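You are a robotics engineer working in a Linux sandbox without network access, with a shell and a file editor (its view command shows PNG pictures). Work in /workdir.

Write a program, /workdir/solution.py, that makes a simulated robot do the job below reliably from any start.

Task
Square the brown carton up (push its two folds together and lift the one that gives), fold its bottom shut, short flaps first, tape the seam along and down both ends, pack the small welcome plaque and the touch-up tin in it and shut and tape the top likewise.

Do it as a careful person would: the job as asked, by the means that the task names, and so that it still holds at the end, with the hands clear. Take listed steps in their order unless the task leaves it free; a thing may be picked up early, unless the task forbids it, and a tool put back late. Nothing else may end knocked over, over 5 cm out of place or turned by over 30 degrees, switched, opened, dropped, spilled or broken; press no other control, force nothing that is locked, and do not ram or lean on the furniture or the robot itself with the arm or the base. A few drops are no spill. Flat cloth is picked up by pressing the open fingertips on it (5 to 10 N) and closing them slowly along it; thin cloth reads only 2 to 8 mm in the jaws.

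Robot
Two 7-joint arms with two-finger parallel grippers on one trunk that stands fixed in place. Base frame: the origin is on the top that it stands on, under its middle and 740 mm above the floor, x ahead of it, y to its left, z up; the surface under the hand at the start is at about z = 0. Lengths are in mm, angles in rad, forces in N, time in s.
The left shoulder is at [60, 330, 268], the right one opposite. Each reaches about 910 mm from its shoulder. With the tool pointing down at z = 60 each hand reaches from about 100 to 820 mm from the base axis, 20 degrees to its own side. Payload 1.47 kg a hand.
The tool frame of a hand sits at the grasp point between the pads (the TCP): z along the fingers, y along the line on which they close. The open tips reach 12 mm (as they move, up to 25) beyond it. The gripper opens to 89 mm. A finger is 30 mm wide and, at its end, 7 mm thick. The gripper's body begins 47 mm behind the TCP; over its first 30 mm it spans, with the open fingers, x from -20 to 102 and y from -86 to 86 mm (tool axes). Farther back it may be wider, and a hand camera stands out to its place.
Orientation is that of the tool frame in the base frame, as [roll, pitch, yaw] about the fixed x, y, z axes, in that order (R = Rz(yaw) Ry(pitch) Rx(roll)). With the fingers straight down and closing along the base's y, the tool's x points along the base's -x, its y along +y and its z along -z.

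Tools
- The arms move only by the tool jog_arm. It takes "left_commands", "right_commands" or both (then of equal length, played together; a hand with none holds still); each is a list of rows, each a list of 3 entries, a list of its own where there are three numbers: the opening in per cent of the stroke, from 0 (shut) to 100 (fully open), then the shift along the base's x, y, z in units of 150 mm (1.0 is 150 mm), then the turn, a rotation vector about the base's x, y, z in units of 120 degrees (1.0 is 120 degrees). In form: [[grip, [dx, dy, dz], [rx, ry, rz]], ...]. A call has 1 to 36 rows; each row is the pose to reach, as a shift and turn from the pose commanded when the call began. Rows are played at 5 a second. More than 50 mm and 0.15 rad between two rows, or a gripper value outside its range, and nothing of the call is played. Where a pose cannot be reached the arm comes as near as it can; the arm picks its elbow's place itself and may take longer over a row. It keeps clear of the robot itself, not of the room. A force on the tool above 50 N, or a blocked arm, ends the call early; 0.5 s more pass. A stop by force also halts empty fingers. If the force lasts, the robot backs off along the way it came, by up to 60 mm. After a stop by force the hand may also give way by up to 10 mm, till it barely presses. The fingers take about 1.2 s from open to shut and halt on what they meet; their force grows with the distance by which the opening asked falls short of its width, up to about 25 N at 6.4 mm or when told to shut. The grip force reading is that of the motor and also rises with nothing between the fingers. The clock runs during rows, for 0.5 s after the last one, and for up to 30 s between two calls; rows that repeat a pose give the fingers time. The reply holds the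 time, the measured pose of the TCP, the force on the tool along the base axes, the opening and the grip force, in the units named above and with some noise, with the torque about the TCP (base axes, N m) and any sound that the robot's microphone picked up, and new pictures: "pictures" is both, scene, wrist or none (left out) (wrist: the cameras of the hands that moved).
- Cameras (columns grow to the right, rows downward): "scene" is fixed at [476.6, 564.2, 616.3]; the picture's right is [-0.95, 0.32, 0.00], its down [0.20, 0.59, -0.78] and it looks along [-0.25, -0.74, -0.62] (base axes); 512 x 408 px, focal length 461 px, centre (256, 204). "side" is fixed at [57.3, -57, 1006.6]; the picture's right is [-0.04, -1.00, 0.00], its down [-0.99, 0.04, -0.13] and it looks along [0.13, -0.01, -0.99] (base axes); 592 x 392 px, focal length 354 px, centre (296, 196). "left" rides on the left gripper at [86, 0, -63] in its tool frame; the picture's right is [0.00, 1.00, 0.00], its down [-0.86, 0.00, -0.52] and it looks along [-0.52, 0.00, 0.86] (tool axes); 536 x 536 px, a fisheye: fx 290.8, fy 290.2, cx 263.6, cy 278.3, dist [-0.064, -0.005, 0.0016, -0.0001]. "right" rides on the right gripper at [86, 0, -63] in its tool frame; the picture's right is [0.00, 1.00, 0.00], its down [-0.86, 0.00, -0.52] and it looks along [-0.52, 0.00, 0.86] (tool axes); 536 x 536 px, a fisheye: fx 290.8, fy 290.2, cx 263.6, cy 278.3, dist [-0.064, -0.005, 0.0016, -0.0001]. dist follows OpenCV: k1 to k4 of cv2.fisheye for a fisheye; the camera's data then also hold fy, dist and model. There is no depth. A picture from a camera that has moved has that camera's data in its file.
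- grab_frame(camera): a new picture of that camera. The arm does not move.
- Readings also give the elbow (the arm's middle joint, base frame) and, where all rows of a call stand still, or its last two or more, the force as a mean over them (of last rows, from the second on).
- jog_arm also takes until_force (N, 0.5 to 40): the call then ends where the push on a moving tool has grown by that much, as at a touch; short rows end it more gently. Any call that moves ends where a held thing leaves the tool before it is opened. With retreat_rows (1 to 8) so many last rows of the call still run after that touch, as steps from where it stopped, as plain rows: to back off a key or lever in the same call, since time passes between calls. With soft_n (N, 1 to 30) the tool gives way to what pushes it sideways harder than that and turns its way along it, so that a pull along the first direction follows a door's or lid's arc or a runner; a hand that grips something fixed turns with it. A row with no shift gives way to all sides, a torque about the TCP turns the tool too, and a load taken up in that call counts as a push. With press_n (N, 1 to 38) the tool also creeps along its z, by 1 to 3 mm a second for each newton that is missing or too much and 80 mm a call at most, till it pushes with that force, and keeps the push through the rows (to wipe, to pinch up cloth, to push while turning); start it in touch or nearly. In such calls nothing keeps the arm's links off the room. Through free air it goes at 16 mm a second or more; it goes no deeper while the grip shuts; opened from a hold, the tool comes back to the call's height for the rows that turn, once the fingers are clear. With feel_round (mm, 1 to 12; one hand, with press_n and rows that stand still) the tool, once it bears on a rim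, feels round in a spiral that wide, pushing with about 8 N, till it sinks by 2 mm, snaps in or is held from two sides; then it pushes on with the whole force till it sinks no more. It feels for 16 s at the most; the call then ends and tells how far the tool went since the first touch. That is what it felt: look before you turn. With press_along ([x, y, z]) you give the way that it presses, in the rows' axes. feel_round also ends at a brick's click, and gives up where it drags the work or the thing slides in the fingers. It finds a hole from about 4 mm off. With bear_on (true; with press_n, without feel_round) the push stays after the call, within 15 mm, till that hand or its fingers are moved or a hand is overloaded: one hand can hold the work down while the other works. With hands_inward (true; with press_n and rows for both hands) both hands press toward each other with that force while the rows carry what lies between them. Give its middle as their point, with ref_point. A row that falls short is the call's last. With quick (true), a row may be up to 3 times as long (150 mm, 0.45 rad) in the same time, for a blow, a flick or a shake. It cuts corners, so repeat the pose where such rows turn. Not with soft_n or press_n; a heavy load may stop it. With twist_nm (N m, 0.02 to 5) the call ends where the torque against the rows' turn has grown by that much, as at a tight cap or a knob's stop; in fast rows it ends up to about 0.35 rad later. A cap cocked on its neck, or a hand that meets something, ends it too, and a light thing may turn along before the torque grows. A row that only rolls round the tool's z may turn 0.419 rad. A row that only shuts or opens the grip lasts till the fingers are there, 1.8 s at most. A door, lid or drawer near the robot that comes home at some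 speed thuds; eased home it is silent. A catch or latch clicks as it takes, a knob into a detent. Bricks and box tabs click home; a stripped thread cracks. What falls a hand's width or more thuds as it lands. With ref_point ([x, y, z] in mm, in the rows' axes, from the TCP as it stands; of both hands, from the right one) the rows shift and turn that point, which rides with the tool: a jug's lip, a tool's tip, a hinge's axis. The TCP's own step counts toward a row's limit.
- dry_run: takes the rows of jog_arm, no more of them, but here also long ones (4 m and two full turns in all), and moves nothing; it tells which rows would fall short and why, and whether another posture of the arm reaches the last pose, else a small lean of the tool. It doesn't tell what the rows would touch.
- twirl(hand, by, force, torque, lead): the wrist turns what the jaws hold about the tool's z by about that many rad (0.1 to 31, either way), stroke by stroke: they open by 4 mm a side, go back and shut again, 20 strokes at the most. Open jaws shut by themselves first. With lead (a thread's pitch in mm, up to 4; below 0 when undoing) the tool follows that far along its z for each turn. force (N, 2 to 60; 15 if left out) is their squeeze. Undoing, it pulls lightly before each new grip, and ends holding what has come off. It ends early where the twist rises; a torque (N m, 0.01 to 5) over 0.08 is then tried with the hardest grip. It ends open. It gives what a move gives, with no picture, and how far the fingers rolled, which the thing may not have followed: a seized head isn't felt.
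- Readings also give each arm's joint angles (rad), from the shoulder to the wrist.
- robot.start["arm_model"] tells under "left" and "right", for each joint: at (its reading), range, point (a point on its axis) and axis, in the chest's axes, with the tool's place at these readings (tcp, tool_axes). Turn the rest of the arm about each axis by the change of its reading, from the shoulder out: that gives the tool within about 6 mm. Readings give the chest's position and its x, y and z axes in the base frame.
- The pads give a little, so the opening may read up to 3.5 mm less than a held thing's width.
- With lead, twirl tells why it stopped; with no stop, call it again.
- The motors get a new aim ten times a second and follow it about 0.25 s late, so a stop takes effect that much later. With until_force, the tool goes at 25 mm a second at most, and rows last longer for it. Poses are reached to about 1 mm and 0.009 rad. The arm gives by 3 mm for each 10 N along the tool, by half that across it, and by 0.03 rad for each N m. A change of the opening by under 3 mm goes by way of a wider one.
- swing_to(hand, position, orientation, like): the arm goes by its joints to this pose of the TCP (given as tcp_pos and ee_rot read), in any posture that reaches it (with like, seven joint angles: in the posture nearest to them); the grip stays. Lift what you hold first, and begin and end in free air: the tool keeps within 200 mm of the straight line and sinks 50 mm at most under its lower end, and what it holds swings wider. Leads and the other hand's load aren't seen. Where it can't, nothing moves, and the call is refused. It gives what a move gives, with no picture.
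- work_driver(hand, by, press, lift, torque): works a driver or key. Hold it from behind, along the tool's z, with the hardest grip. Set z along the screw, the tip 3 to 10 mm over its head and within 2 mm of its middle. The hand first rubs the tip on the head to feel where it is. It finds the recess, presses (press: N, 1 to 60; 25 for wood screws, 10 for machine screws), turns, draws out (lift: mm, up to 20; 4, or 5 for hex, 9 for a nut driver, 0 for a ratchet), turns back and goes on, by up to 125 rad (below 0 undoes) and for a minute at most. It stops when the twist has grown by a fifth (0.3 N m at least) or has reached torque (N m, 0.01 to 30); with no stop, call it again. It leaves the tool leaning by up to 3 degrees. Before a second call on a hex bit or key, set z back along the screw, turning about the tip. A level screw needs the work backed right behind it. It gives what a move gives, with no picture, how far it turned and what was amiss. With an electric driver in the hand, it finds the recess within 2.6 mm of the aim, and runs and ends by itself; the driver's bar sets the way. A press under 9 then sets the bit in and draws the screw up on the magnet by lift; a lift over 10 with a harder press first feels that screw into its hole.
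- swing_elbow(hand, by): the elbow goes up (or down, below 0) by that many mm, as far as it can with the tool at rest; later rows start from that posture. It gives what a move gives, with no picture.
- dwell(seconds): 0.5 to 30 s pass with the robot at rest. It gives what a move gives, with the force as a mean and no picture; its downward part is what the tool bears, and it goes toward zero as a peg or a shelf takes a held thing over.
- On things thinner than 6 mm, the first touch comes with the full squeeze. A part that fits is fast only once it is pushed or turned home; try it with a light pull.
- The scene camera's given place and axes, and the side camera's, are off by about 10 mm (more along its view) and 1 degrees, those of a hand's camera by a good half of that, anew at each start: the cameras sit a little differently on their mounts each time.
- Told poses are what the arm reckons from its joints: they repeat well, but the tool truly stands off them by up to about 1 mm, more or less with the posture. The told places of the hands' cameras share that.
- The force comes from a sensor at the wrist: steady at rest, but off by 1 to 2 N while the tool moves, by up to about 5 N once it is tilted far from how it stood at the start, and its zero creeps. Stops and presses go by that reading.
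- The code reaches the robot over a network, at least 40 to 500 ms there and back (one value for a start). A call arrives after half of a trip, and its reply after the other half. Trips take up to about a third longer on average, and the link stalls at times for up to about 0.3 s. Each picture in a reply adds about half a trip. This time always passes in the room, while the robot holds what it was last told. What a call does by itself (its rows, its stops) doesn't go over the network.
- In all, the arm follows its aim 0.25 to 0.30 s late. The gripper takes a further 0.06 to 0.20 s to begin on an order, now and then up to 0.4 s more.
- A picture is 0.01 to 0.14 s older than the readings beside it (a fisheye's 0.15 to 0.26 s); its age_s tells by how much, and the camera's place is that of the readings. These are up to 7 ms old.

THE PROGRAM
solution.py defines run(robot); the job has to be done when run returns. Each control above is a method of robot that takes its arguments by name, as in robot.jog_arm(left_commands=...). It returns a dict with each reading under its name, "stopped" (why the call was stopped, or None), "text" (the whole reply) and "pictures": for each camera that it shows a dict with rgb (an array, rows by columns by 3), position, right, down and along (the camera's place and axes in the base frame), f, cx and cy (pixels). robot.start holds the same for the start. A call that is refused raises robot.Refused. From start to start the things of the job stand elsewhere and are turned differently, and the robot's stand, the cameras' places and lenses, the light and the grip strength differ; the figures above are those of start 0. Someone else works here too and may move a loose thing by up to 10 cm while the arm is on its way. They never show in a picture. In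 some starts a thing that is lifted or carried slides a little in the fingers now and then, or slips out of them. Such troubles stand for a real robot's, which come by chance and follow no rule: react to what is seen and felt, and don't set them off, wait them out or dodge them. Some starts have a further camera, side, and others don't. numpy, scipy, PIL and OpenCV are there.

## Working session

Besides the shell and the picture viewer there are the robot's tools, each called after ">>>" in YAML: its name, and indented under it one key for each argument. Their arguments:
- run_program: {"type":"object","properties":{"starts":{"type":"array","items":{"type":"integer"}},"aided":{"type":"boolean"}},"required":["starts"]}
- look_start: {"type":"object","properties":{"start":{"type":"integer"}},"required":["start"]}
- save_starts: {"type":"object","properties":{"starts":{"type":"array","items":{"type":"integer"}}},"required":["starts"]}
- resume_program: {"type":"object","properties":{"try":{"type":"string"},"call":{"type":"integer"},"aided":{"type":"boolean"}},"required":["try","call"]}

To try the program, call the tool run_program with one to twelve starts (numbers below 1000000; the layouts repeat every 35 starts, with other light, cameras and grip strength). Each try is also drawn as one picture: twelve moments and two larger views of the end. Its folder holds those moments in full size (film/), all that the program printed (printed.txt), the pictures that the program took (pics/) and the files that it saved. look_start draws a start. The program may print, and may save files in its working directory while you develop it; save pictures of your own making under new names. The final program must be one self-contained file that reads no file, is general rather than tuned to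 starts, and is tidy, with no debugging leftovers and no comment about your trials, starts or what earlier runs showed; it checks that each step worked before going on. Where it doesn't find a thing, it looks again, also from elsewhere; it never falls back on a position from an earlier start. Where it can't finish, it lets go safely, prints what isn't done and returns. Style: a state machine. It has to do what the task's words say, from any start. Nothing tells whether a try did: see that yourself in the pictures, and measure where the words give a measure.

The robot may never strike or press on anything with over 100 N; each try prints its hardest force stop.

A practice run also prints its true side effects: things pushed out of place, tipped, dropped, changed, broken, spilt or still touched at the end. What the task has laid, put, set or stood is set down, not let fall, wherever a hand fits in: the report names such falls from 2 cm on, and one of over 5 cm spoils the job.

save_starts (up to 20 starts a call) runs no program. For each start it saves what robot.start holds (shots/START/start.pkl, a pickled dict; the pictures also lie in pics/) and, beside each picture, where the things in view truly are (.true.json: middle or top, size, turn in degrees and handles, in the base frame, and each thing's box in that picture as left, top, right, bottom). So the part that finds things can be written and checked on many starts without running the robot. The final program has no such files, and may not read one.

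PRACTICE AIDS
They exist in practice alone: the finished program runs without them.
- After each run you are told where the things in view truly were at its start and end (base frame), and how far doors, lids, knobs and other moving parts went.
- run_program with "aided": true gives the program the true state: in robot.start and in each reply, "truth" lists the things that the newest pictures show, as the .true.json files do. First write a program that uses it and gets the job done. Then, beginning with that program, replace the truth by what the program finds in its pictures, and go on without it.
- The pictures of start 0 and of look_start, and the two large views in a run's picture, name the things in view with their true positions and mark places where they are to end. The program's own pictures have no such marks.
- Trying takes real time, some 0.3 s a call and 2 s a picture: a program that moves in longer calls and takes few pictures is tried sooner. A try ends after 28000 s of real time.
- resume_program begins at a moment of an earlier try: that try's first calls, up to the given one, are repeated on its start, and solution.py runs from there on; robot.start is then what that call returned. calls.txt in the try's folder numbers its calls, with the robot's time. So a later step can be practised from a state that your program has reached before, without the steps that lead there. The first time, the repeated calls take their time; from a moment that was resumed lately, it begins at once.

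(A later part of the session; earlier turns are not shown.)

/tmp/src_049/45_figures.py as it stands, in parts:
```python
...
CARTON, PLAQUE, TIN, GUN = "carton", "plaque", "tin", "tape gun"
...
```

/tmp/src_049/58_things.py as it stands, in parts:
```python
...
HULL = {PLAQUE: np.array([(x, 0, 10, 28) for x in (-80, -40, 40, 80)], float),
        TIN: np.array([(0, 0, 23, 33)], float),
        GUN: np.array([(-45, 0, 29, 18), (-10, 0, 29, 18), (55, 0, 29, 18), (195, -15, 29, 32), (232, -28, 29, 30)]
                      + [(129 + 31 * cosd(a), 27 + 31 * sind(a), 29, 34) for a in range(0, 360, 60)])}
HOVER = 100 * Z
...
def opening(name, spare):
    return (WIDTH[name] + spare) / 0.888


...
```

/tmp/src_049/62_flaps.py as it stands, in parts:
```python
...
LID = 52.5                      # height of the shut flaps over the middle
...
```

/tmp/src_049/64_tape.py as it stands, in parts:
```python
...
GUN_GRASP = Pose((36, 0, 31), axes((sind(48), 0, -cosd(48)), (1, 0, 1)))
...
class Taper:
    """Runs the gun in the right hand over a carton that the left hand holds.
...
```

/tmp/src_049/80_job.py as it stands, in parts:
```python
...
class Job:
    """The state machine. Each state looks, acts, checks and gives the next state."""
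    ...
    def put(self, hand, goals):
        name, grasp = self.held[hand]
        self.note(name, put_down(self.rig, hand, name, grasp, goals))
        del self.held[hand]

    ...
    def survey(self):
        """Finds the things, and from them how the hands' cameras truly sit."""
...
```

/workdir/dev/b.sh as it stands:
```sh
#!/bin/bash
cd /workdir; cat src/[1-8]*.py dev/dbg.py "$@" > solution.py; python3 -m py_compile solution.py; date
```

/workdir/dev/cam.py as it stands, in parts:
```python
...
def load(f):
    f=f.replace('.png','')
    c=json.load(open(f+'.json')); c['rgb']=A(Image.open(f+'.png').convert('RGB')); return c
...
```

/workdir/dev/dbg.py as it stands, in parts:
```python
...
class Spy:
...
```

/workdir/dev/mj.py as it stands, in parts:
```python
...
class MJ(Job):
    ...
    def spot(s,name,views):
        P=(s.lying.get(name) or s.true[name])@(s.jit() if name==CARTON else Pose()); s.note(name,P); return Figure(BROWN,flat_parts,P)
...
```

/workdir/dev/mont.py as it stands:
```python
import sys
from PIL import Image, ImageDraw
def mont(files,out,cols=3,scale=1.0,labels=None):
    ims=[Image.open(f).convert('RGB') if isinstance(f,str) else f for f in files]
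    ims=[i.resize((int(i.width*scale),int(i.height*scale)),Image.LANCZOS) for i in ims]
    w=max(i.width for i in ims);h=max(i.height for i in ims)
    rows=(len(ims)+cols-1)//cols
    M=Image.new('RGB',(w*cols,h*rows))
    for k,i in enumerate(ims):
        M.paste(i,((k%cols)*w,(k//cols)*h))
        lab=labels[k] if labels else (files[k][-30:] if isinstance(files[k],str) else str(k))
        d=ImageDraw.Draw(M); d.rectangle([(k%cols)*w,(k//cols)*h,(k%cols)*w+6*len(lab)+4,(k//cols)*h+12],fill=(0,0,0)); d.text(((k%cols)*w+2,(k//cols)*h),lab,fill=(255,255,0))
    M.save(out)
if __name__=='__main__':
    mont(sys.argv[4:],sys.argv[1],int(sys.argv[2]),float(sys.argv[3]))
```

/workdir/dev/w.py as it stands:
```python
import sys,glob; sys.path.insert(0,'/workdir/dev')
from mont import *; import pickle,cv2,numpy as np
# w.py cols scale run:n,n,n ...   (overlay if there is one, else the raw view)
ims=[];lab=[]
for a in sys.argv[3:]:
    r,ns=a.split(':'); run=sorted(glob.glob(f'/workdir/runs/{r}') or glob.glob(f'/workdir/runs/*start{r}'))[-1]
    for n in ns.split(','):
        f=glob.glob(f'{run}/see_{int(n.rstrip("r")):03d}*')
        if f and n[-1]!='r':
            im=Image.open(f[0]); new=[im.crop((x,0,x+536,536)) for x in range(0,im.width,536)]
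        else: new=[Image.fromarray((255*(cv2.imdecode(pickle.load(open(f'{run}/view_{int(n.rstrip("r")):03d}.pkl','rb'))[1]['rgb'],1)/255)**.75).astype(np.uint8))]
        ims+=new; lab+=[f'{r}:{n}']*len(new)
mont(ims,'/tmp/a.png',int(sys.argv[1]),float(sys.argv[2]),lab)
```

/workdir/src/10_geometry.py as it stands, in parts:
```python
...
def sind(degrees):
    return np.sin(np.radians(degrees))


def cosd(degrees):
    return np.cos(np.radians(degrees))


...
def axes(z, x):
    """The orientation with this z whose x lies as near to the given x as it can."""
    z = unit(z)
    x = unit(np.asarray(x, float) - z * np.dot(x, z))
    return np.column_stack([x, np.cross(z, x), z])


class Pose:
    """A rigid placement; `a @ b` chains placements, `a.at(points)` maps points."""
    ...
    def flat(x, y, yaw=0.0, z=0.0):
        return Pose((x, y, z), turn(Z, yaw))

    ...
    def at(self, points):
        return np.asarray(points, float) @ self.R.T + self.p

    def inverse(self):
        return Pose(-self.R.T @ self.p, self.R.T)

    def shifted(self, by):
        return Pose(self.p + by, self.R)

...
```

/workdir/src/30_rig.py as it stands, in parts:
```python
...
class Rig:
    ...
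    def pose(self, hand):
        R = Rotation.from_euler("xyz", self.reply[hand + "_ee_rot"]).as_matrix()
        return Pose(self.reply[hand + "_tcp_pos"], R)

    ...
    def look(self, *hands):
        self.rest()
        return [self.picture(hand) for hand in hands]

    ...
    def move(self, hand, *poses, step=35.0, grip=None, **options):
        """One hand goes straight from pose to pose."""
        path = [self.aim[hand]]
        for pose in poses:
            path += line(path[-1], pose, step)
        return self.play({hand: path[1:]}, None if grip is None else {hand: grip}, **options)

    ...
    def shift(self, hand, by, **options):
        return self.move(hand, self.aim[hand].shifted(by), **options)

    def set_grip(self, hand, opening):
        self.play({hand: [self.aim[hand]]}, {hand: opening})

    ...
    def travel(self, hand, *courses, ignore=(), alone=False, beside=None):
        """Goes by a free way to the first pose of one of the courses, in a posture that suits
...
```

View /tmp/a.png

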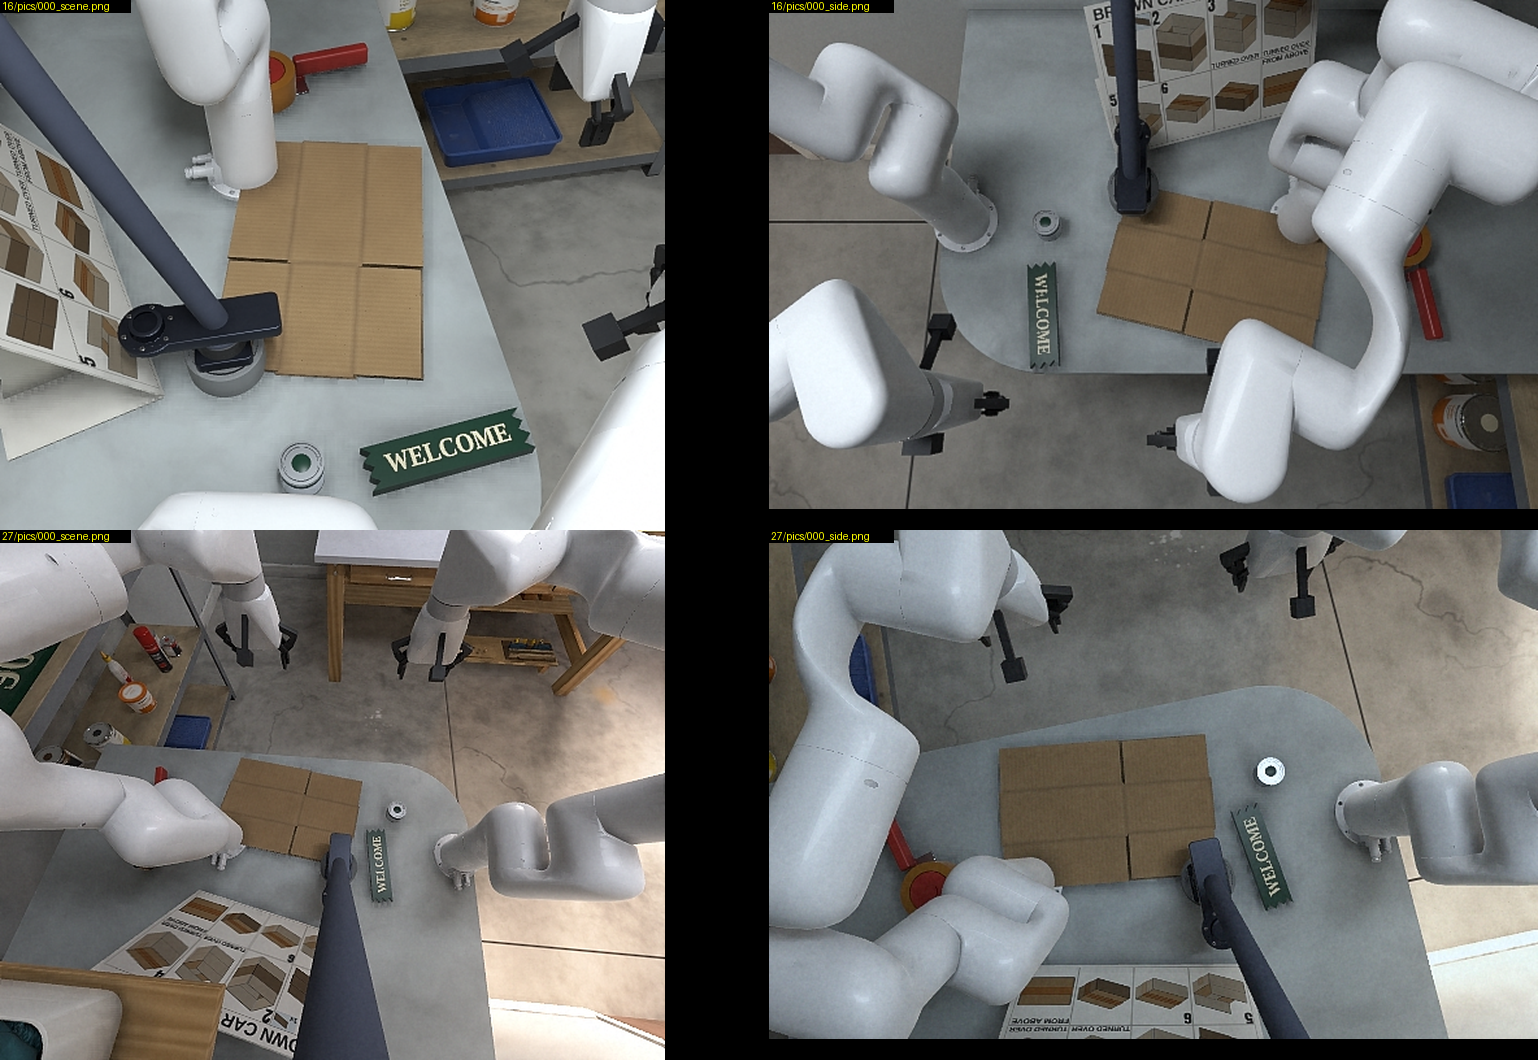

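```bash
cd /workdir && export OMP_NUM_THREADS=1 && cat > dev/e7.py <<'E'
def run(robot):
    j=Job(Spy(robot)); rig=j.rig; j.survey(); home=j.lying[GUN]
    for g in (GUN_GRASP, Pose((31, 0, 36), axes((sind(38), 0, -cosd(38)), (1, 0, 1)))):
        rig.set_grip(RIGHT,opening(GUN,25)); P=j.lying[GUN]
        rig.travel(RIGHT,[(P@g).shifted(HOVER),P@g],ignore=[GUN]); j.spot(GUN,rig.look(RIGHT)); P=j.lying[GUN]
        rig.move(RIGHT,(P@g).shifted(50*Z)); rig.move(RIGHT,P@g,until_force=9); rig.set_grip(RIGHT,0); rig.look(RIGHT)
        rig.shift(RIGHT,HOVER,step=15); rig.look(RIGHT); rig.blocks.pop(GUN)
        rig.load[RIGHT]=np.column_stack([g.inverse().at(HULL[GUN][:, :3]), HULL[GUN][:, 3]]); j.held[RIGHT]=GUN,g
        t=Taper(rig,Pose.flat(205,-35,-2,137),g)
        rig.travel(RIGHT,[t.pose((-15, LID, 90, 52, -85))]); rig.look(RIGHT)
        j.put(RIGHT,[home])
E
dev/b.sh dev/e7.py
```

```text
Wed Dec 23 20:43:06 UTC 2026
```

>>> run_program:
  starts: [3,9,21]
  aided: true

```text
start 3: the program crashed; ended at 32 s after 17 calls; force stops 0; side effects: none; picture: runs/051_start3/film.png
truly, at the start (base frame, mm): brown carton middle [192.0, -76.0, 2.0], turned -106.0 degrees; small welcome plaque middle [308.0, 171.0, 10.0], turned -125.0 degrees; brown carton inside top [150.0, -64.0, 89.0], turned -106.0 degrees; touch-up tin middle [22.0, 124.0, 23.0], turned 66.0 degrees; carton leaflet middle [484.0, -251.0, 133.0], turned -84.0 degrees; brown carton front top flap middle [282.0, -103.0, 2.0], turned to 0.0 degrees (shut 90.0, open 0.0); brown carton left top flap middle [288.0, -68.0, 9.0], turned to 0.0 degrees (shut 90.0, open 0.0); brown carton back top flap middle [235.0, -266.0, 12.0], turned to 0.0 degrees (shut 90.0, open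 0.0); brown carton left wall middle [202.0, -43.0, 9.0], turned to 2.0 degrees (shut 90.0, open 0.0); brown carton back wall middle [144.0, -239.0, 12.0], turned to 178.0 degrees (shut 90.0, open 0.0); brown carton left bottom flap middle [116.0, -17.0, 9.0], turned to 0.0 degrees (shut 90.0, open 0.0)
truly, at the end (base frame, mm): brown carton middle [192.0, -76.0, 2.0], turned -106.0 degrees; small welcome plaque middle [308.0, 171.0, 10.0], turned -125.0 degrees; brown carton inside top [150.0, -64.0, 89.0], turned -106.0 degrees; touch-up tin middle [22.0, 124.0, 23.0], turned 66.0 degrees; carton leaflet middle [484.0, -251.0, 133.0], turned -84.0 degrees; brown carton back top flap middle [235.0, -266.0, 12.0], turned to 0.0 degrees (shut 90.0, open 0.0); brown carton front top flap middle [282.0, -103.0, 2.0], turned to 0.0 degrees (shut 90.0, open 0.0); brown carton left top flap middle [288.0, -68.0, 9.0], turned to 0.0 degrees (shut 90.0, open 0.0); brown carton back wall middle [144.0, -239.0, 12.0], turned to 178.0 degrees (shut 90.0, open 0.0); brown carton left wall middle [202.0, -43.0, 9.0], turned to 2.0 degrees (shut 90.0, open 0.0); brown carton back bottom flap middle [54.0, -213.0, 12.0], turned to 0.0 degrees (shut 90.0, open 0.0); brown carton front bottom flap middle [102.0, -50.0, 2.0], turned to 0.0 degrees (shut 90.0, open 0.0); brown carton left bottom flap middle [116.0, -17.0, 9.0], turned to 0.0 degrees (shut 90.0, open 0.0)
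truly, parts that move: brown carton front top flap turns from 90 (shut) to 0 (open) degrees: 0 at the start, 0 to 0 on the way, 0 at the end; brown carton left top flap turns from 90 (shut) to 0 (open) degrees: 0 at the start, 0 to 0 on the way, 0 at the end; brown carton back top flap turns from 90 (shut) to 0 (open) degrees: 0 at the start, 0 to 0 on the way, 0 at the end; brown carton left wall turns from 90 (shut) to 0 (open) degrees: 2 at the start, 2 to 2 on the way, 2 at the end; brown carton back wall turns from 90 (shut) to 0 (open) degrees: 178 at the start, 178 to 178 on the way, 178 at the end; brown carton left bottom flap turns from 90 (shut) to 0 (open) degrees: 0 at the start, 0 to 0 on the way, 0 at the end; brown carton back bottom flap turns from 90 (shut) to 0 (open) degrees: 0 at the start, 0 to 0 on the way, 0 at the end; brown carton front bottom flap turns from 90 (shut) to 0 (open) degrees: 0 at the start, 0 to 0 on the way, 0 at the end
Traceback (most recent call last):
  File "solution.py", line 1739, in run
    j=Job(Spy(robot)); rig=j.rig; j.survey(); home=j.lying[GUN]
                                  ~~~~~~~~^^
  File "solution.py", line 1531, in survey
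    figures = {name: self.spot(name, views) for name in LOOKS}
                     ~~~~~~~~~^^^^^^^^^^^^^
  File "solution.py", line 1435, in spot
    seen(self.rig, name, figure, views)  # DEV
    ^^^^
NameError: name 'seen' is not defined

start 9: the program crashed; ended at 28 s after 16 calls; force stops 0; side effects: none; picture: runs/051_start9/film.png
truly, at the start (base frame, mm): brown carton middle [170.0, -155.0, 2.0], turned -99.0 degrees; small welcome plaque middle [230.0, 56.0, 10.0], turned -160.0 degrees; brown carton inside top [126.0, -148.0, 89.0], turned -99.0 degrees; touch-up tin middle [174.0, 184.0, 23.0], turned 30.0 degrees; carton leaflet middle [502.0, -168.0, 133.0], turned -82.0 degrees; brown carton back top flap middle [235.0, -338.0, 12.0], turned to 0.0 degrees (shut 90.0, open 0.0); red tape gun middle [175.0, -527.0, 29.0], turned 12.0 degrees; brown carton front top flap middle [263.0, -171.0, 2.0], turned to 0.0 degrees (shut 90.0, open 0.0); brown carton left top flap middle [265.0, -135.0, 9.0], turned to 0.0 degrees (shut 90.0, open 0.0); brown carton back wall middle [142.0, -323.0, 12.0], turned to 178.0 degrees (shut 90.0, open 0.0); brown carton left wall middle [176.0, -121.0, 9.0], turned to 2.0 degrees (shut 90.0, open 0.0); brown carton back bottom flap middle [50.0, -308.0, 12.0], turned to 0.0 degrees (shut 90.0, open 0.0)
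truly, at the end (base frame, mm): brown carton middle [170.0, -155.0, 2.0], turned -99.0 degrees; small welcome plaque middle [230.0, 56.0, 10.0], turned -160.0 degrees; brown carton inside top [126.0, -148.0, 89.0], turned -99.0 degrees; touch-up tin middle [174.0, 184.0, 23.0], turned 30.0 degrees; carton leaflet middle [502.0, -168.0, 133.0], turned -82.0 degrees; brown carton left top flap middle [265.0, -135.0, 9.0], turned to 0.0 degrees (shut 90.0, open 0.0); brown carton front top flap middle [263.0, -171.0, 2.0], turned to 0.0 degrees (shut 90.0, open 0.0); brown carton back top flap middle [235.0, -338.0, 12.0], turned to 0.0 degrees (shut 90.0, open 0.0); brown carton left wall middle [176.0, -121.0, 9.0], turned to 2.0 degrees (shut 90.0, open 0.0); brown carton back wall middle [142.0, -323.0, 12.0], turned to 178.0 degrees (shut 90.0, open 0.0); brown carton left bottom flap middle [87.0, -106.0, 9.0], turned to 0.0 degrees (shut 90.0, open 0.0); brown carton front bottom flap middle [78.0, -140.0, 2.0], turned to 0.0 degrees (shut 90.0, open 0.0); brown carton back bottom flap middle [50.0, -308.0, 12.0], turned to 0.0 degrees (shut 90.0, open 0.0)
truly, parts that move: brown carton back top flap turns from 90 (shut) to 0 (open) degrees: 0 at the start, 0 to 0 on the way, 0 at the end; brown carton front top flap turns from 90 (shut) to 0 (open) degrees: 0 at the start, 0 to 0 on the way, 0 at the end; brown carton left top flap turns from 90 (shut) to 0 (open) degrees: 0 at the start, 0 to 0 on the way, 0 at the end; brown carton back wall turns from 90 (shut) to 0 (open) degrees: 178 at the start, 178 to 178 on the way, 178 at the end; brown carton left wall turns from 90 (shut) to 0 (open) degrees: 2 at the start, 2 to 2 on the way, 2 at the end; brown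 carton back bottom flap turns from 90 (shut) to 0 (open) degrees: 0 at the start, 0 to 0 on the way, 0 at the end; brown carton left bottom flap turns from 90 (shut) to 0 (open) degrees: 0 at the start, 0 to 0 on the way, 0 at the end; brown carton front bottom flap turns from 90 (shut) to 0 (open) degrees: 0 at the start, 0 to 0 on the way, 0 at the end
Traceback (most recent call last):
  File "solution.py", line 1739, in run
    j=Job(Spy(robot)); rig=j.rig; j.survey(); home=j.lying[GUN]
                                  ~~~~~~~~^^
  File "solution.py", line 1531, in survey
    figures = {name: self.spot(name, views) for name in LOOKS}
                     ~~~~~~~~~^^^^^^^^^^^^^
  File "solution.py", line 1435, in spot
    seen(self.rig, name, figure, views)  # DEV
    ^^^^
NameError: name 'seen' is not defined

start 21: the program crashed; ended at 28 s after 16 calls; force stops 0; side effects: none; picture: runs/051_start21/film.png
truly, at the start (base frame, mm): brown carton middle [199.0, -173.0, 2.0], turned -105.0 degrees; small welcome plaque middle [200.0, 148.0, 10.0], turned -180.0 degrees; brown carton inside top [156.0, -162.0, 89.0], turned -105.0 degrees; touch-up tin middle [57.0, 187.0, 23.0], turned 92.0 degrees; carton leaflet middle [548.0, -173.0, 133.0], turned -97.0 degrees; brown carton back top flap middle [246.0, -362.0, 12.0], turned to 0.0 degrees (shut 90.0, open 0.0); brown carton left top flap middle [295.0, -163.0, 9.0], turned to 0.0 degrees (shut 90.0, open 0.0); red tape gun middle [186.0, -534.0, 29.0], turned -29.0 degrees; brown carton front top flap middle [290.0, -198.0, 2.0], turned to 0.0 degrees (shut 90.0, open 0.0); brown carton back wall middle [155.0, -337.0, 12.0], turned to 178.0 degrees (shut 90.0, open 0.0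); brown carton left wall middle [209.0, -139.0, 9.0], turned to 2.0 degrees (shut 90.0, open 0.0)
truly, at the end (base frame, mm): brown carton middle [199.0, -173.0, 2.0], turned -105.0 degrees; small welcome plaque middle [200.0, 148.0, 10.0], turned -180.0 degrees; brown carton inside top [156.0, -162.0, 89.0], turned -105.0 degrees; touch-up tin middle [57.0, 187.0, 23.0], turned 92.0 degrees; brown carton left top flap middle [295.0, -163.0, 9.0], turned to 0.0 degrees (shut 90.0, open 0.0); carton leaflet middle [548.0, -173.0, 133.0], turned -97.0 degrees; brown carton front top flap middle [290.0, -198.0, 2.0], turned to 0.0 degrees (shut 90.0, open 0.0); brown carton left wall middle [209.0, -139.0, 9.0], turned to 2.0 degrees (shut 90.0, open 0.0); brown carton back top flap middle [246.0, -362.0, 12.0], turned to 0.0 degrees (shut 90.0, open 0.0); brown carton back wall middle [155.0, -337.0, 12.0], turned to 178.0 degrees (shut 90.0, open 0.0); brown carton left bottom flap middle [122.0, -116.0, 9.0], turned to 0.0 degrees (shut 90.0, open 0.0); brown carton front bottom flap middle [109.0, -149.0, 2.0], turned to 0.0 degrees (shut 90.0, open 0.0); brown carton back bottom flap middle [65.0, -313.0, 12.0], turned to 0.0 degrees (shut 90.0, open 0.0)
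truly, parts that move: brown carton back top flap turns from 90 (shut) to 0 (open) degrees: 0 at the start, 0 to 0 on the way, 0 at the end; brown carton left top flap turns from 90 (shut) to 0 (open) degrees: 0 at the start, 0 to 0 on the way, 0 at the end; brown carton front top flap turns from 90 (shut) to 0 (open) degrees: 0 at the start, 0 to 0 on the way, 0 at the end; brown carton back wall turns from 90 (shut) to 0 (open) degrees: 178 at the start, 178 to 178 on the way, 178 at the end; brown carton left wall turns from 90 (shut) to 0 (open) degrees: 2 at the start, 2 to 2 on the way, 2 at the end; brown carton left bottom flap turns from 90 (shut) to 0 (open) degrees: 0 at the start, 0 to 0 on the way, 0 at the end; brown carton front bottom flap turns from 90 (shut) to 0 (open) degrees: 0 at the start, 0 to 0 on the way, 0 at the end; brown carton back bottom flap turns from 90 (shut) to 0 (open) degrees: 0 at the start, 0 to 0 on the way, 0 at the end
Traceback (most recent call last):
  File "solution.py", line 1739, in run
    j=Job(Spy(robot)); rig=j.rig; j.survey(); home=j.lying[GUN]
                                  ~~~~~~~~^^
  File "solution.py", line 1531, in survey
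    figures = {name: self.spot(name, views) for name in LOOKS}
                     ~~~~~~~~~^^^^^^^^^^^^^
  File "solution.py", line 1435, in spot
    seen(self.rig, name, figure, views)  # DEV
    ^^^^
NameError: name 'seen' is not defined
```

```bash
cd /workdir && grep -n "^def seen\|^def run\|development only\|^class Spy" solution.py; ls src; sed -n 1640,1655p solution.py; tail -20 solution.py | cut -c1-150; wc -l solution.py runs/051_start3/solution.py; cat runs/051_start3/log.txt | head -3
```

```text
1665:def run(robot):
1668:# ---- development only
1686:class Spy:
1738:def run(robot):
10_geometry.py
20_arms.py
30_rig.py
40_view.py
45_figures.py
58_things.py
60_square.py
61_turn.py
62_flaps.py
64_tape.py
66_pack.py
80_job.py
        self.box = goal
        return self.turn_upright

    def turn_upright(self):
        self.locate_box(90, 90)
        flip_carton(self.rig, self.box)
        self.expect_box(Pose.flat(BENCH, 0, 0, LID))
        self.end = "top"
        return self.pack_plaque

    def pack_plaque(self):
        self.locate_box(0, 0)
        self.pack(PLAQUE, 0)
        return self.make_room

    def make_room(self):
    return Pose(b.mean(0)-R@a.mean(0),R),th
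def true_box(r):
    K,th=true_K(r); y=K.R[:,1]*np.sign(K.R[1,1])
    return Pose.flat(K.p[0],K.p[1],np.degrees(np.arctan2(-y[0],y[1])),K.p[2])
def true_thing(rig,name):
    for cam in (None,'side','scene','left','right'):
        if cam: rig.robot.grab_frame(camera=cam); rig.rest()
        t=thing(rig.reply,name)
        if t: return Pose.flat(*(t['handles'][0] if 'handles' in t else t['centre'])[:2],t['yaw'],t['centre'][2])
def run(robot):
    j=Job(Spy(robot)); rig=j.rig; j.survey(); home=j.lying[GUN]
    for g in (GUN_GRASP, Pose((31, 0, 36), axes((sind(38), 0, -cosd(38)), (1, 0, 1)))):
        rig.set_grip(RIGHT,opening(GUN,25)); P=j.lying[GUN]
        rig.travel(RIGHT,[(P@g).shifted(HOVER),P@g],ignore=[GUN]); j.spot(GUN,rig.look(RIGHT)); P=j.lying[GUN]
        rig.move(RIGHT,(P@g).shifted(50*Z)); rig.move(RIGHT,P@g,until_force=9); rig.set_grip(RIGHT,0); rig.look(RIGHT)
        rig.shift(RIGHT,HOVER,step=15); rig.look(RIGHT); rig.blocks.pop(GUN)
        rig.load[RIGHT]=np.column_stack([g.inverse().at(HULL[GUN][:, :3]), HULL[GUN][:, 3]]); j.held[RIGHT]=GUN,g
        t=Taper(rig,Pose.flat(205,-35,-2,137),g)
        rig.travel(RIGHT,[t.pose((-15, LID, 90, 52, -85))]); rig.look(RIGHT)
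        j.put(RIGHT,[home])
  1748 solution.py
  1748 runs/051_start3/solution.py
  3496 total
1 jog_a 0.8 L[425,185,265] F[0.2,-0.0,0.0] w89 R[425,-184,296] F[-0.1,-0.0,-0.0] w89 W=2  K[168,-158,7] p-0 r0 y-16  ## [1.353, -0.449, -0.836, 2.213, -0.344, 1.257, -2.463] [1.422, -0.483, -0.853, 2.129, -0.367, 1.358, -2.433] [0.0, 0.03, 0.0] [0.0, 0.0, 0.0]
2 swing 6.9 L[260,150,400] F[0.2,-0.3,0.1] w89 W=2  K[168,-158,7] p-0 r0 y-16  ## [0.787, -0.892, -0.187, 2.327, 0.154, 1.461, 2.227] [0.05, 0.03, -0.01]
3 swing 11.6 R[224,-155,390] F[-0.3,0.4,-0.2] w89 W=2  K[168,-158,7] p-0 r0 y-16  ## [1.147, -0.635, -0.291, 2.089, -0.002, 1.843, 0.792] [-0.07, -0.03, 0.02]
```

```bash
cd /workdir && ls -la dev/dbg.py dev/full.py; wc -l dev/dbg.py dev/full.py; head -3 dev/full.py | cut -c1-100
```

```text
-rw-r--r-- 1 agent agent 4414 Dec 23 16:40 dev/dbg.py
-rw-r--r-- 1 agent agent 1744 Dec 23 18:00 dev/full.py
  71 dev/dbg.py
  26 dev/full.py
  97 total
def draw(v,figs):
    im=np.clip(np.exp(v.light)-6,0,255); im=(255*(im/255)**.7).astype(np.uint8).copy()
    for f in figs:
```

```bash
cd /workdir && dev/b.sh dev/full.py dev/e7.py
```

```text
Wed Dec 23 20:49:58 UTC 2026
```

>>> run_program:
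  starts: [9,21]
  aided: true

```text
start 9: the program crashed; ended at 59 s after 33 calls; force stops 0; side effects: tape gun is still touched; picture: runs/052_start9/film.png
truly, at the start (base frame, mm): brown carton middle [170.0, -155.0, 2.0], turned -99.0 degrees; small welcome plaque middle [230.0, 56.0, 10.0], turned -160.0 degrees; brown carton inside top [126.0, -148.0, 89.0], turned -99.0 degrees; touch-up tin middle [174.0, 184.0, 23.0], turned 30.0 degrees; carton leaflet middle [502.0, -168.0, 133.0], turned -82.0 degrees; brown carton back top flap middle [235.0, -338.0, 12.0], turned to 0.0 degrees (shut 90.0, open 0.0); red tape gun middle [175.0, -527.0, 29.0], turned 12.0 degrees; brown carton front top flap middle [263.0, -171.0, 2.0], turned to 0.0 degrees (shut 90.0, open 0.0); brown carton left top flap middle [265.0, -135.0, 9.0], turned to 0.0 degrees (shut 90.0, open 0.0); brown carton back wall middle [142.0, -323.0, 12.0], turned to 178.0 degrees (shut 90.0, open 0.0); brown carton left wall middle [176.0, -121.0, 9.0], turned to 2.0 degrees (shut 90.0, open 0.0); brown carton back bottom flap middle [50.0, -308.0, 12.0], turned to 0.0 degrees (shut 90.0, open 0.0)
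truly, at the end (base frame, mm): brown carton middle [170.0, -155.0, 2.0], turned -99.0 degrees; small welcome plaque middle [230.0, 56.0, 10.0], turned -160.0 degrees; brown carton inside top [126.0, -148.0, 89.0], turned -99.0 degrees; touch-up tin middle [174.0, 184.0, 23.0], turned 30.0 degrees; red tape gun middle [203.0, -99.0, 430.0], turned 87.0 degrees
truly, parts that move: brown carton back top flap turns from 90 (shut) to 0 (open) degrees: 0 at the start, 0 to 0 on the way, 0 at the end; brown carton front top flap turns from 90 (shut) to 0 (open) degrees: 0 at the start, 0 to 0 on the way, 0 at the end; brown carton left top flap turns from 90 (shut) to 0 (open) degrees: 0 at the start, 0 to 0 on the way, 0 at the end; brown carton back wall turns from 90 (shut) to 0 (open) degrees: 178 at the start, 178 to 178 on the way, 178 at the end; brown carton left wall turns from 90 (shut) to 0 (open) degrees: 2 at the start, 2 to 2 on the way, 2 at the end; brown carton back bottom flap turns from 90 (shut) to 0 (open) degrees: 0 at the start, 0 to 0 on the way, 0 at the end; brown carton left bottom flap turns from 90 (shut) to 0 (open) degrees: 0 at the start, 0 to 0 on the way, 0 at the end; brown carton front bottom flap turns from 90 (shut) to 0 (open) degrees: 0 at the start, 0 to 0 on the way, 0 at the end
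Traceback (most recent call last):
  File "solution.py", line 1774, in run
    j.put(RIGHT,[home])
    ~~~~~^^^^^^^^^^^^^^
  File "solution.py", line 1493, in put
    self.note(name, put_down(self.rig, hand, name, grasp, goals))
                    ~~~~~~~~^^^^^^^^^^^^^^^^^^^^^^^^^^^^^^^^^^^^
  File "solution.py", line 910, in put_down
    goal = goals[rig.travel(hand, *[[(goal @ grasp).shifted(HOVER), goal @ grasp] for goal in goals])]
                 ~~~~~~~~~~^^^^^^^^^^^^^^^^^^^^^^^^^^^^^^^^^^^^^^^^^^^^^^^^^^^^^^^^^^^^^^^^^^^^^^^^^^
  File "solution.py", line 556, in travel
    raise NoWay(f"the {hand} arm finds no way to {courses[0][0].p.round()}")
<run_path>.NoWay: the right arm finds no way to [ 125. -556.  131.]

start 21: the program crashed; ended at 36 s after 17 calls; force stops 0; side effects: none; picture: runs/052_start21/film.png
truly, at the start (base frame, mm): brown carton middle [199.0, -173.0, 2.0], turned -105.0 degrees; small welcome plaque middle [200.0, 148.0, 10.0], turned -180.0 degrees; brown carton inside top [156.0, -162.0, 89.0], turned -105.0 degrees; touch-up tin middle [57.0, 187.0, 23.0], turned 92.0 degrees; carton leaflet middle [548.0, -173.0, 133.0], turned -97.0 degrees; brown carton back top flap middle [246.0, -362.0, 12.0], turned to 0.0 degrees (shut 90.0, open 0.0); brown carton left top flap middle [295.0, -163.0, 9.0], turned to 0.0 degrees (shut 90.0, open 0.0); red tape gun middle [186.0, -534.0, 29.0], turned -29.0 degrees; brown carton front top flap middle [290.0, -198.0, 2.0], turned to 0.0 degrees (shut 90.0, open 0.0); brown carton back wall middle [155.0, -337.0, 12.0], turned to 178.0 degrees (shut 90.0, open 0.0); brown carton left wall middle [209.0, -139.0, 9.0], turned to 2.0 degrees (shut 90.0, open 0.0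)
truly, at the end (base frame, mm): brown carton middle [199.0, -173.0, 2.0], turned -105.0 degrees; small welcome plaque middle [200.0, 148.0, 10.0], turned -180.0 degrees; brown carton inside top [156.0, -162.0, 89.0], turned -105.0 degrees; touch-up tin middle [57.0, 187.0, 23.0], turned 92.0 degrees; brown carton left top flap middle [295.0, -163.0, 9.0], turned to 0.0 degrees (shut 90.0, open 0.0); carton leaflet middle [548.0, -173.0, 133.0], turned -97.0 degrees; brown carton front top flap middle [290.0, -198.0, 2.0], turned to 0.0 degrees (shut 90.0, open 0.0); brown carton left wall middle [209.0, -139.0, 9.0], turned to 2.0 degrees (shut 90.0, open 0.0); brown carton back top flap middle [246.0, -362.0, 12.0], turned to 0.0 degrees (shut 90.0, open 0.0); brown carton back wall middle [155.0, -337.0, 12.0], turned to 178.0 degrees (shut 90.0, open 0.0); brown carton left bottom flap middle [122.0, -116.0, 9.0], turned to 0.0 degrees (shut 90.0, open 0.0); brown carton front bottom flap middle [109.0, -149.0, 2.0], turned to 0.0 degrees (shut 90.0, open 0.0); brown carton back bottom flap middle [65.0, -313.0, 12.0], turned to 0.0 degrees (shut 90.0, open 0.0)
truly, parts that move: brown carton back top flap turns from 90 (shut) to 0 (open) degrees: 0 at the start, 0 to 0 on the way, 0 at the end; brown carton left top flap turns from 90 (shut) to 0 (open) degrees: 0 at the start, 0 to 0 on the way, 0 at the end; brown carton front top flap turns from 90 (shut) to 0 (open) degrees: 0 at the start, 0 to 0 on the way, 0 at the end; brown carton back wall turns from 90 (shut) to 0 (open) degrees: 178 at the start, 178 to 178 on the way, 178 at the end; brown carton left wall turns from 90 (shut) to 0 (open) degrees: 2 at the start, 2 to 2 on the way, 2 at the end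; brown carton left bottom flap turns from 90 (shut) to 0 (open) degrees: 0 at the start, 0 to 0 on the way, 0 at the end; brown carton front bottom flap turns from 90 (shut) to 0 (open) degrees: 0 at the start, 0 to 0 on the way, 0 at the end; brown carton back bottom flap turns from 90 (shut) to 0 (open) degrees: 0 at the start, 0 to 0 on the way, 0 at the end
Traceback (most recent call last):
  File "solution.py", line 1768, in run
    rig.travel(RIGHT,[(P@g).shifted(HOVER),P@g],ignore=[GUN]); j.spot(GUN,rig.look(RIGHT)); P=j.lying[GUN]
    ~~~~~~~~~~^^^^^^^^^^^^^^^^^^^^^^^^^^^^^^^^^^^^^^^^^^^^^^^
  File "solution.py", line 556, in travel
    raise NoWay(f"the {hand} arm finds no way to {courses[0][0].p.round()}")
<run_path>.NoWay: the right arm finds no way to [ 127. -523.  131.]
```

```bash
cd /workdir && ls runs/052_start9/view*; python3 dev/w.py 3 1 9:25r,28r,33r
```

```text
runs/052_start9/view_005.pkl
runs/052_start9/view_006.pkl
runs/052_start9/view_010.pkl
runs/052_start9/view_011.pkl
runs/052_start9/view_015.pkl
runs/052_start9/view_016.pkl
runs/052_start9/view_021.pkl
runs/052_start9/view_026.pkl
runs/052_start9/view_029.pkl
runs/052_start9/view_033.pklTraceback (most recent call last):
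  File "/workdir/dev/w.py", line 11, in <module>
    else: new=[Image.fromarray((255*(cv2.imdecode(pickle.load(open(f'{run}/view_{int(n.rstrip("r")):03d}.pkl','rb'))[1]['rgb'],1)/255)**.75).astype(np.uint8))]
                                                              ~~~~^^^^^^^^^^^^^^^^^^^^^^^^^^^^^^^^^^^^^^^^^^^^^^^^^
FileNotFoundError: [Errno 2] No such file or directory: '/workdir/runs/052_start9/view_025.pkl'
```

View /tmp/a.png

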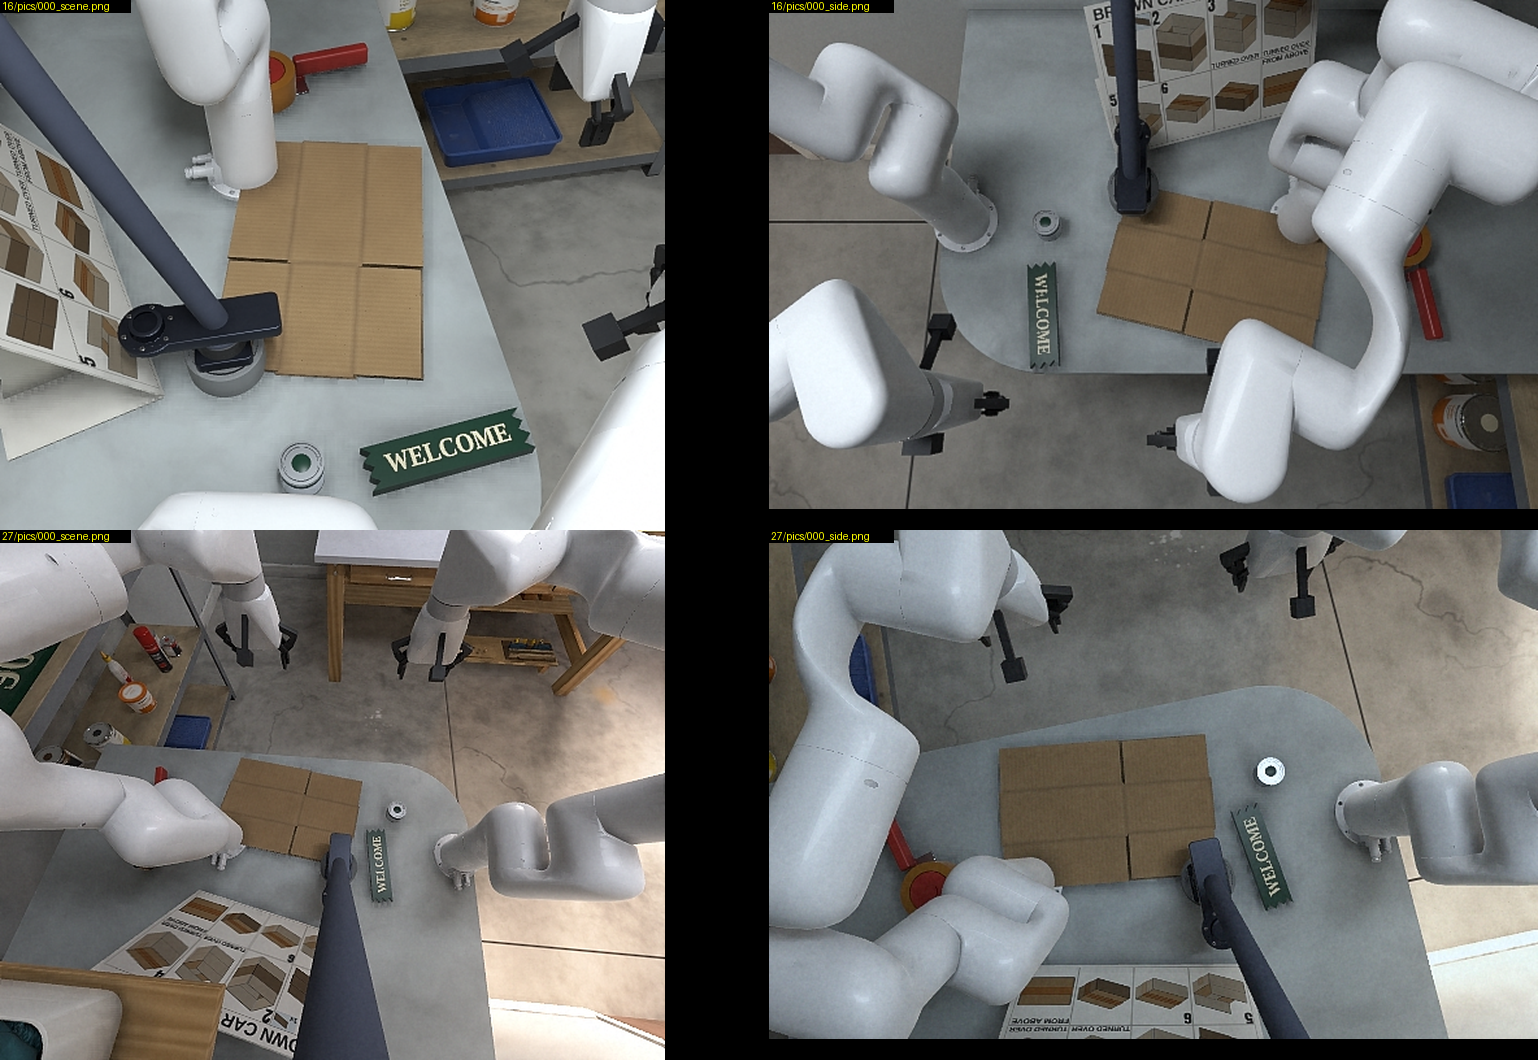

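```bash
cd /workdir && python3 dev/w.py 3 1 9:26r,29r,33r
```

```text
(no output)
```

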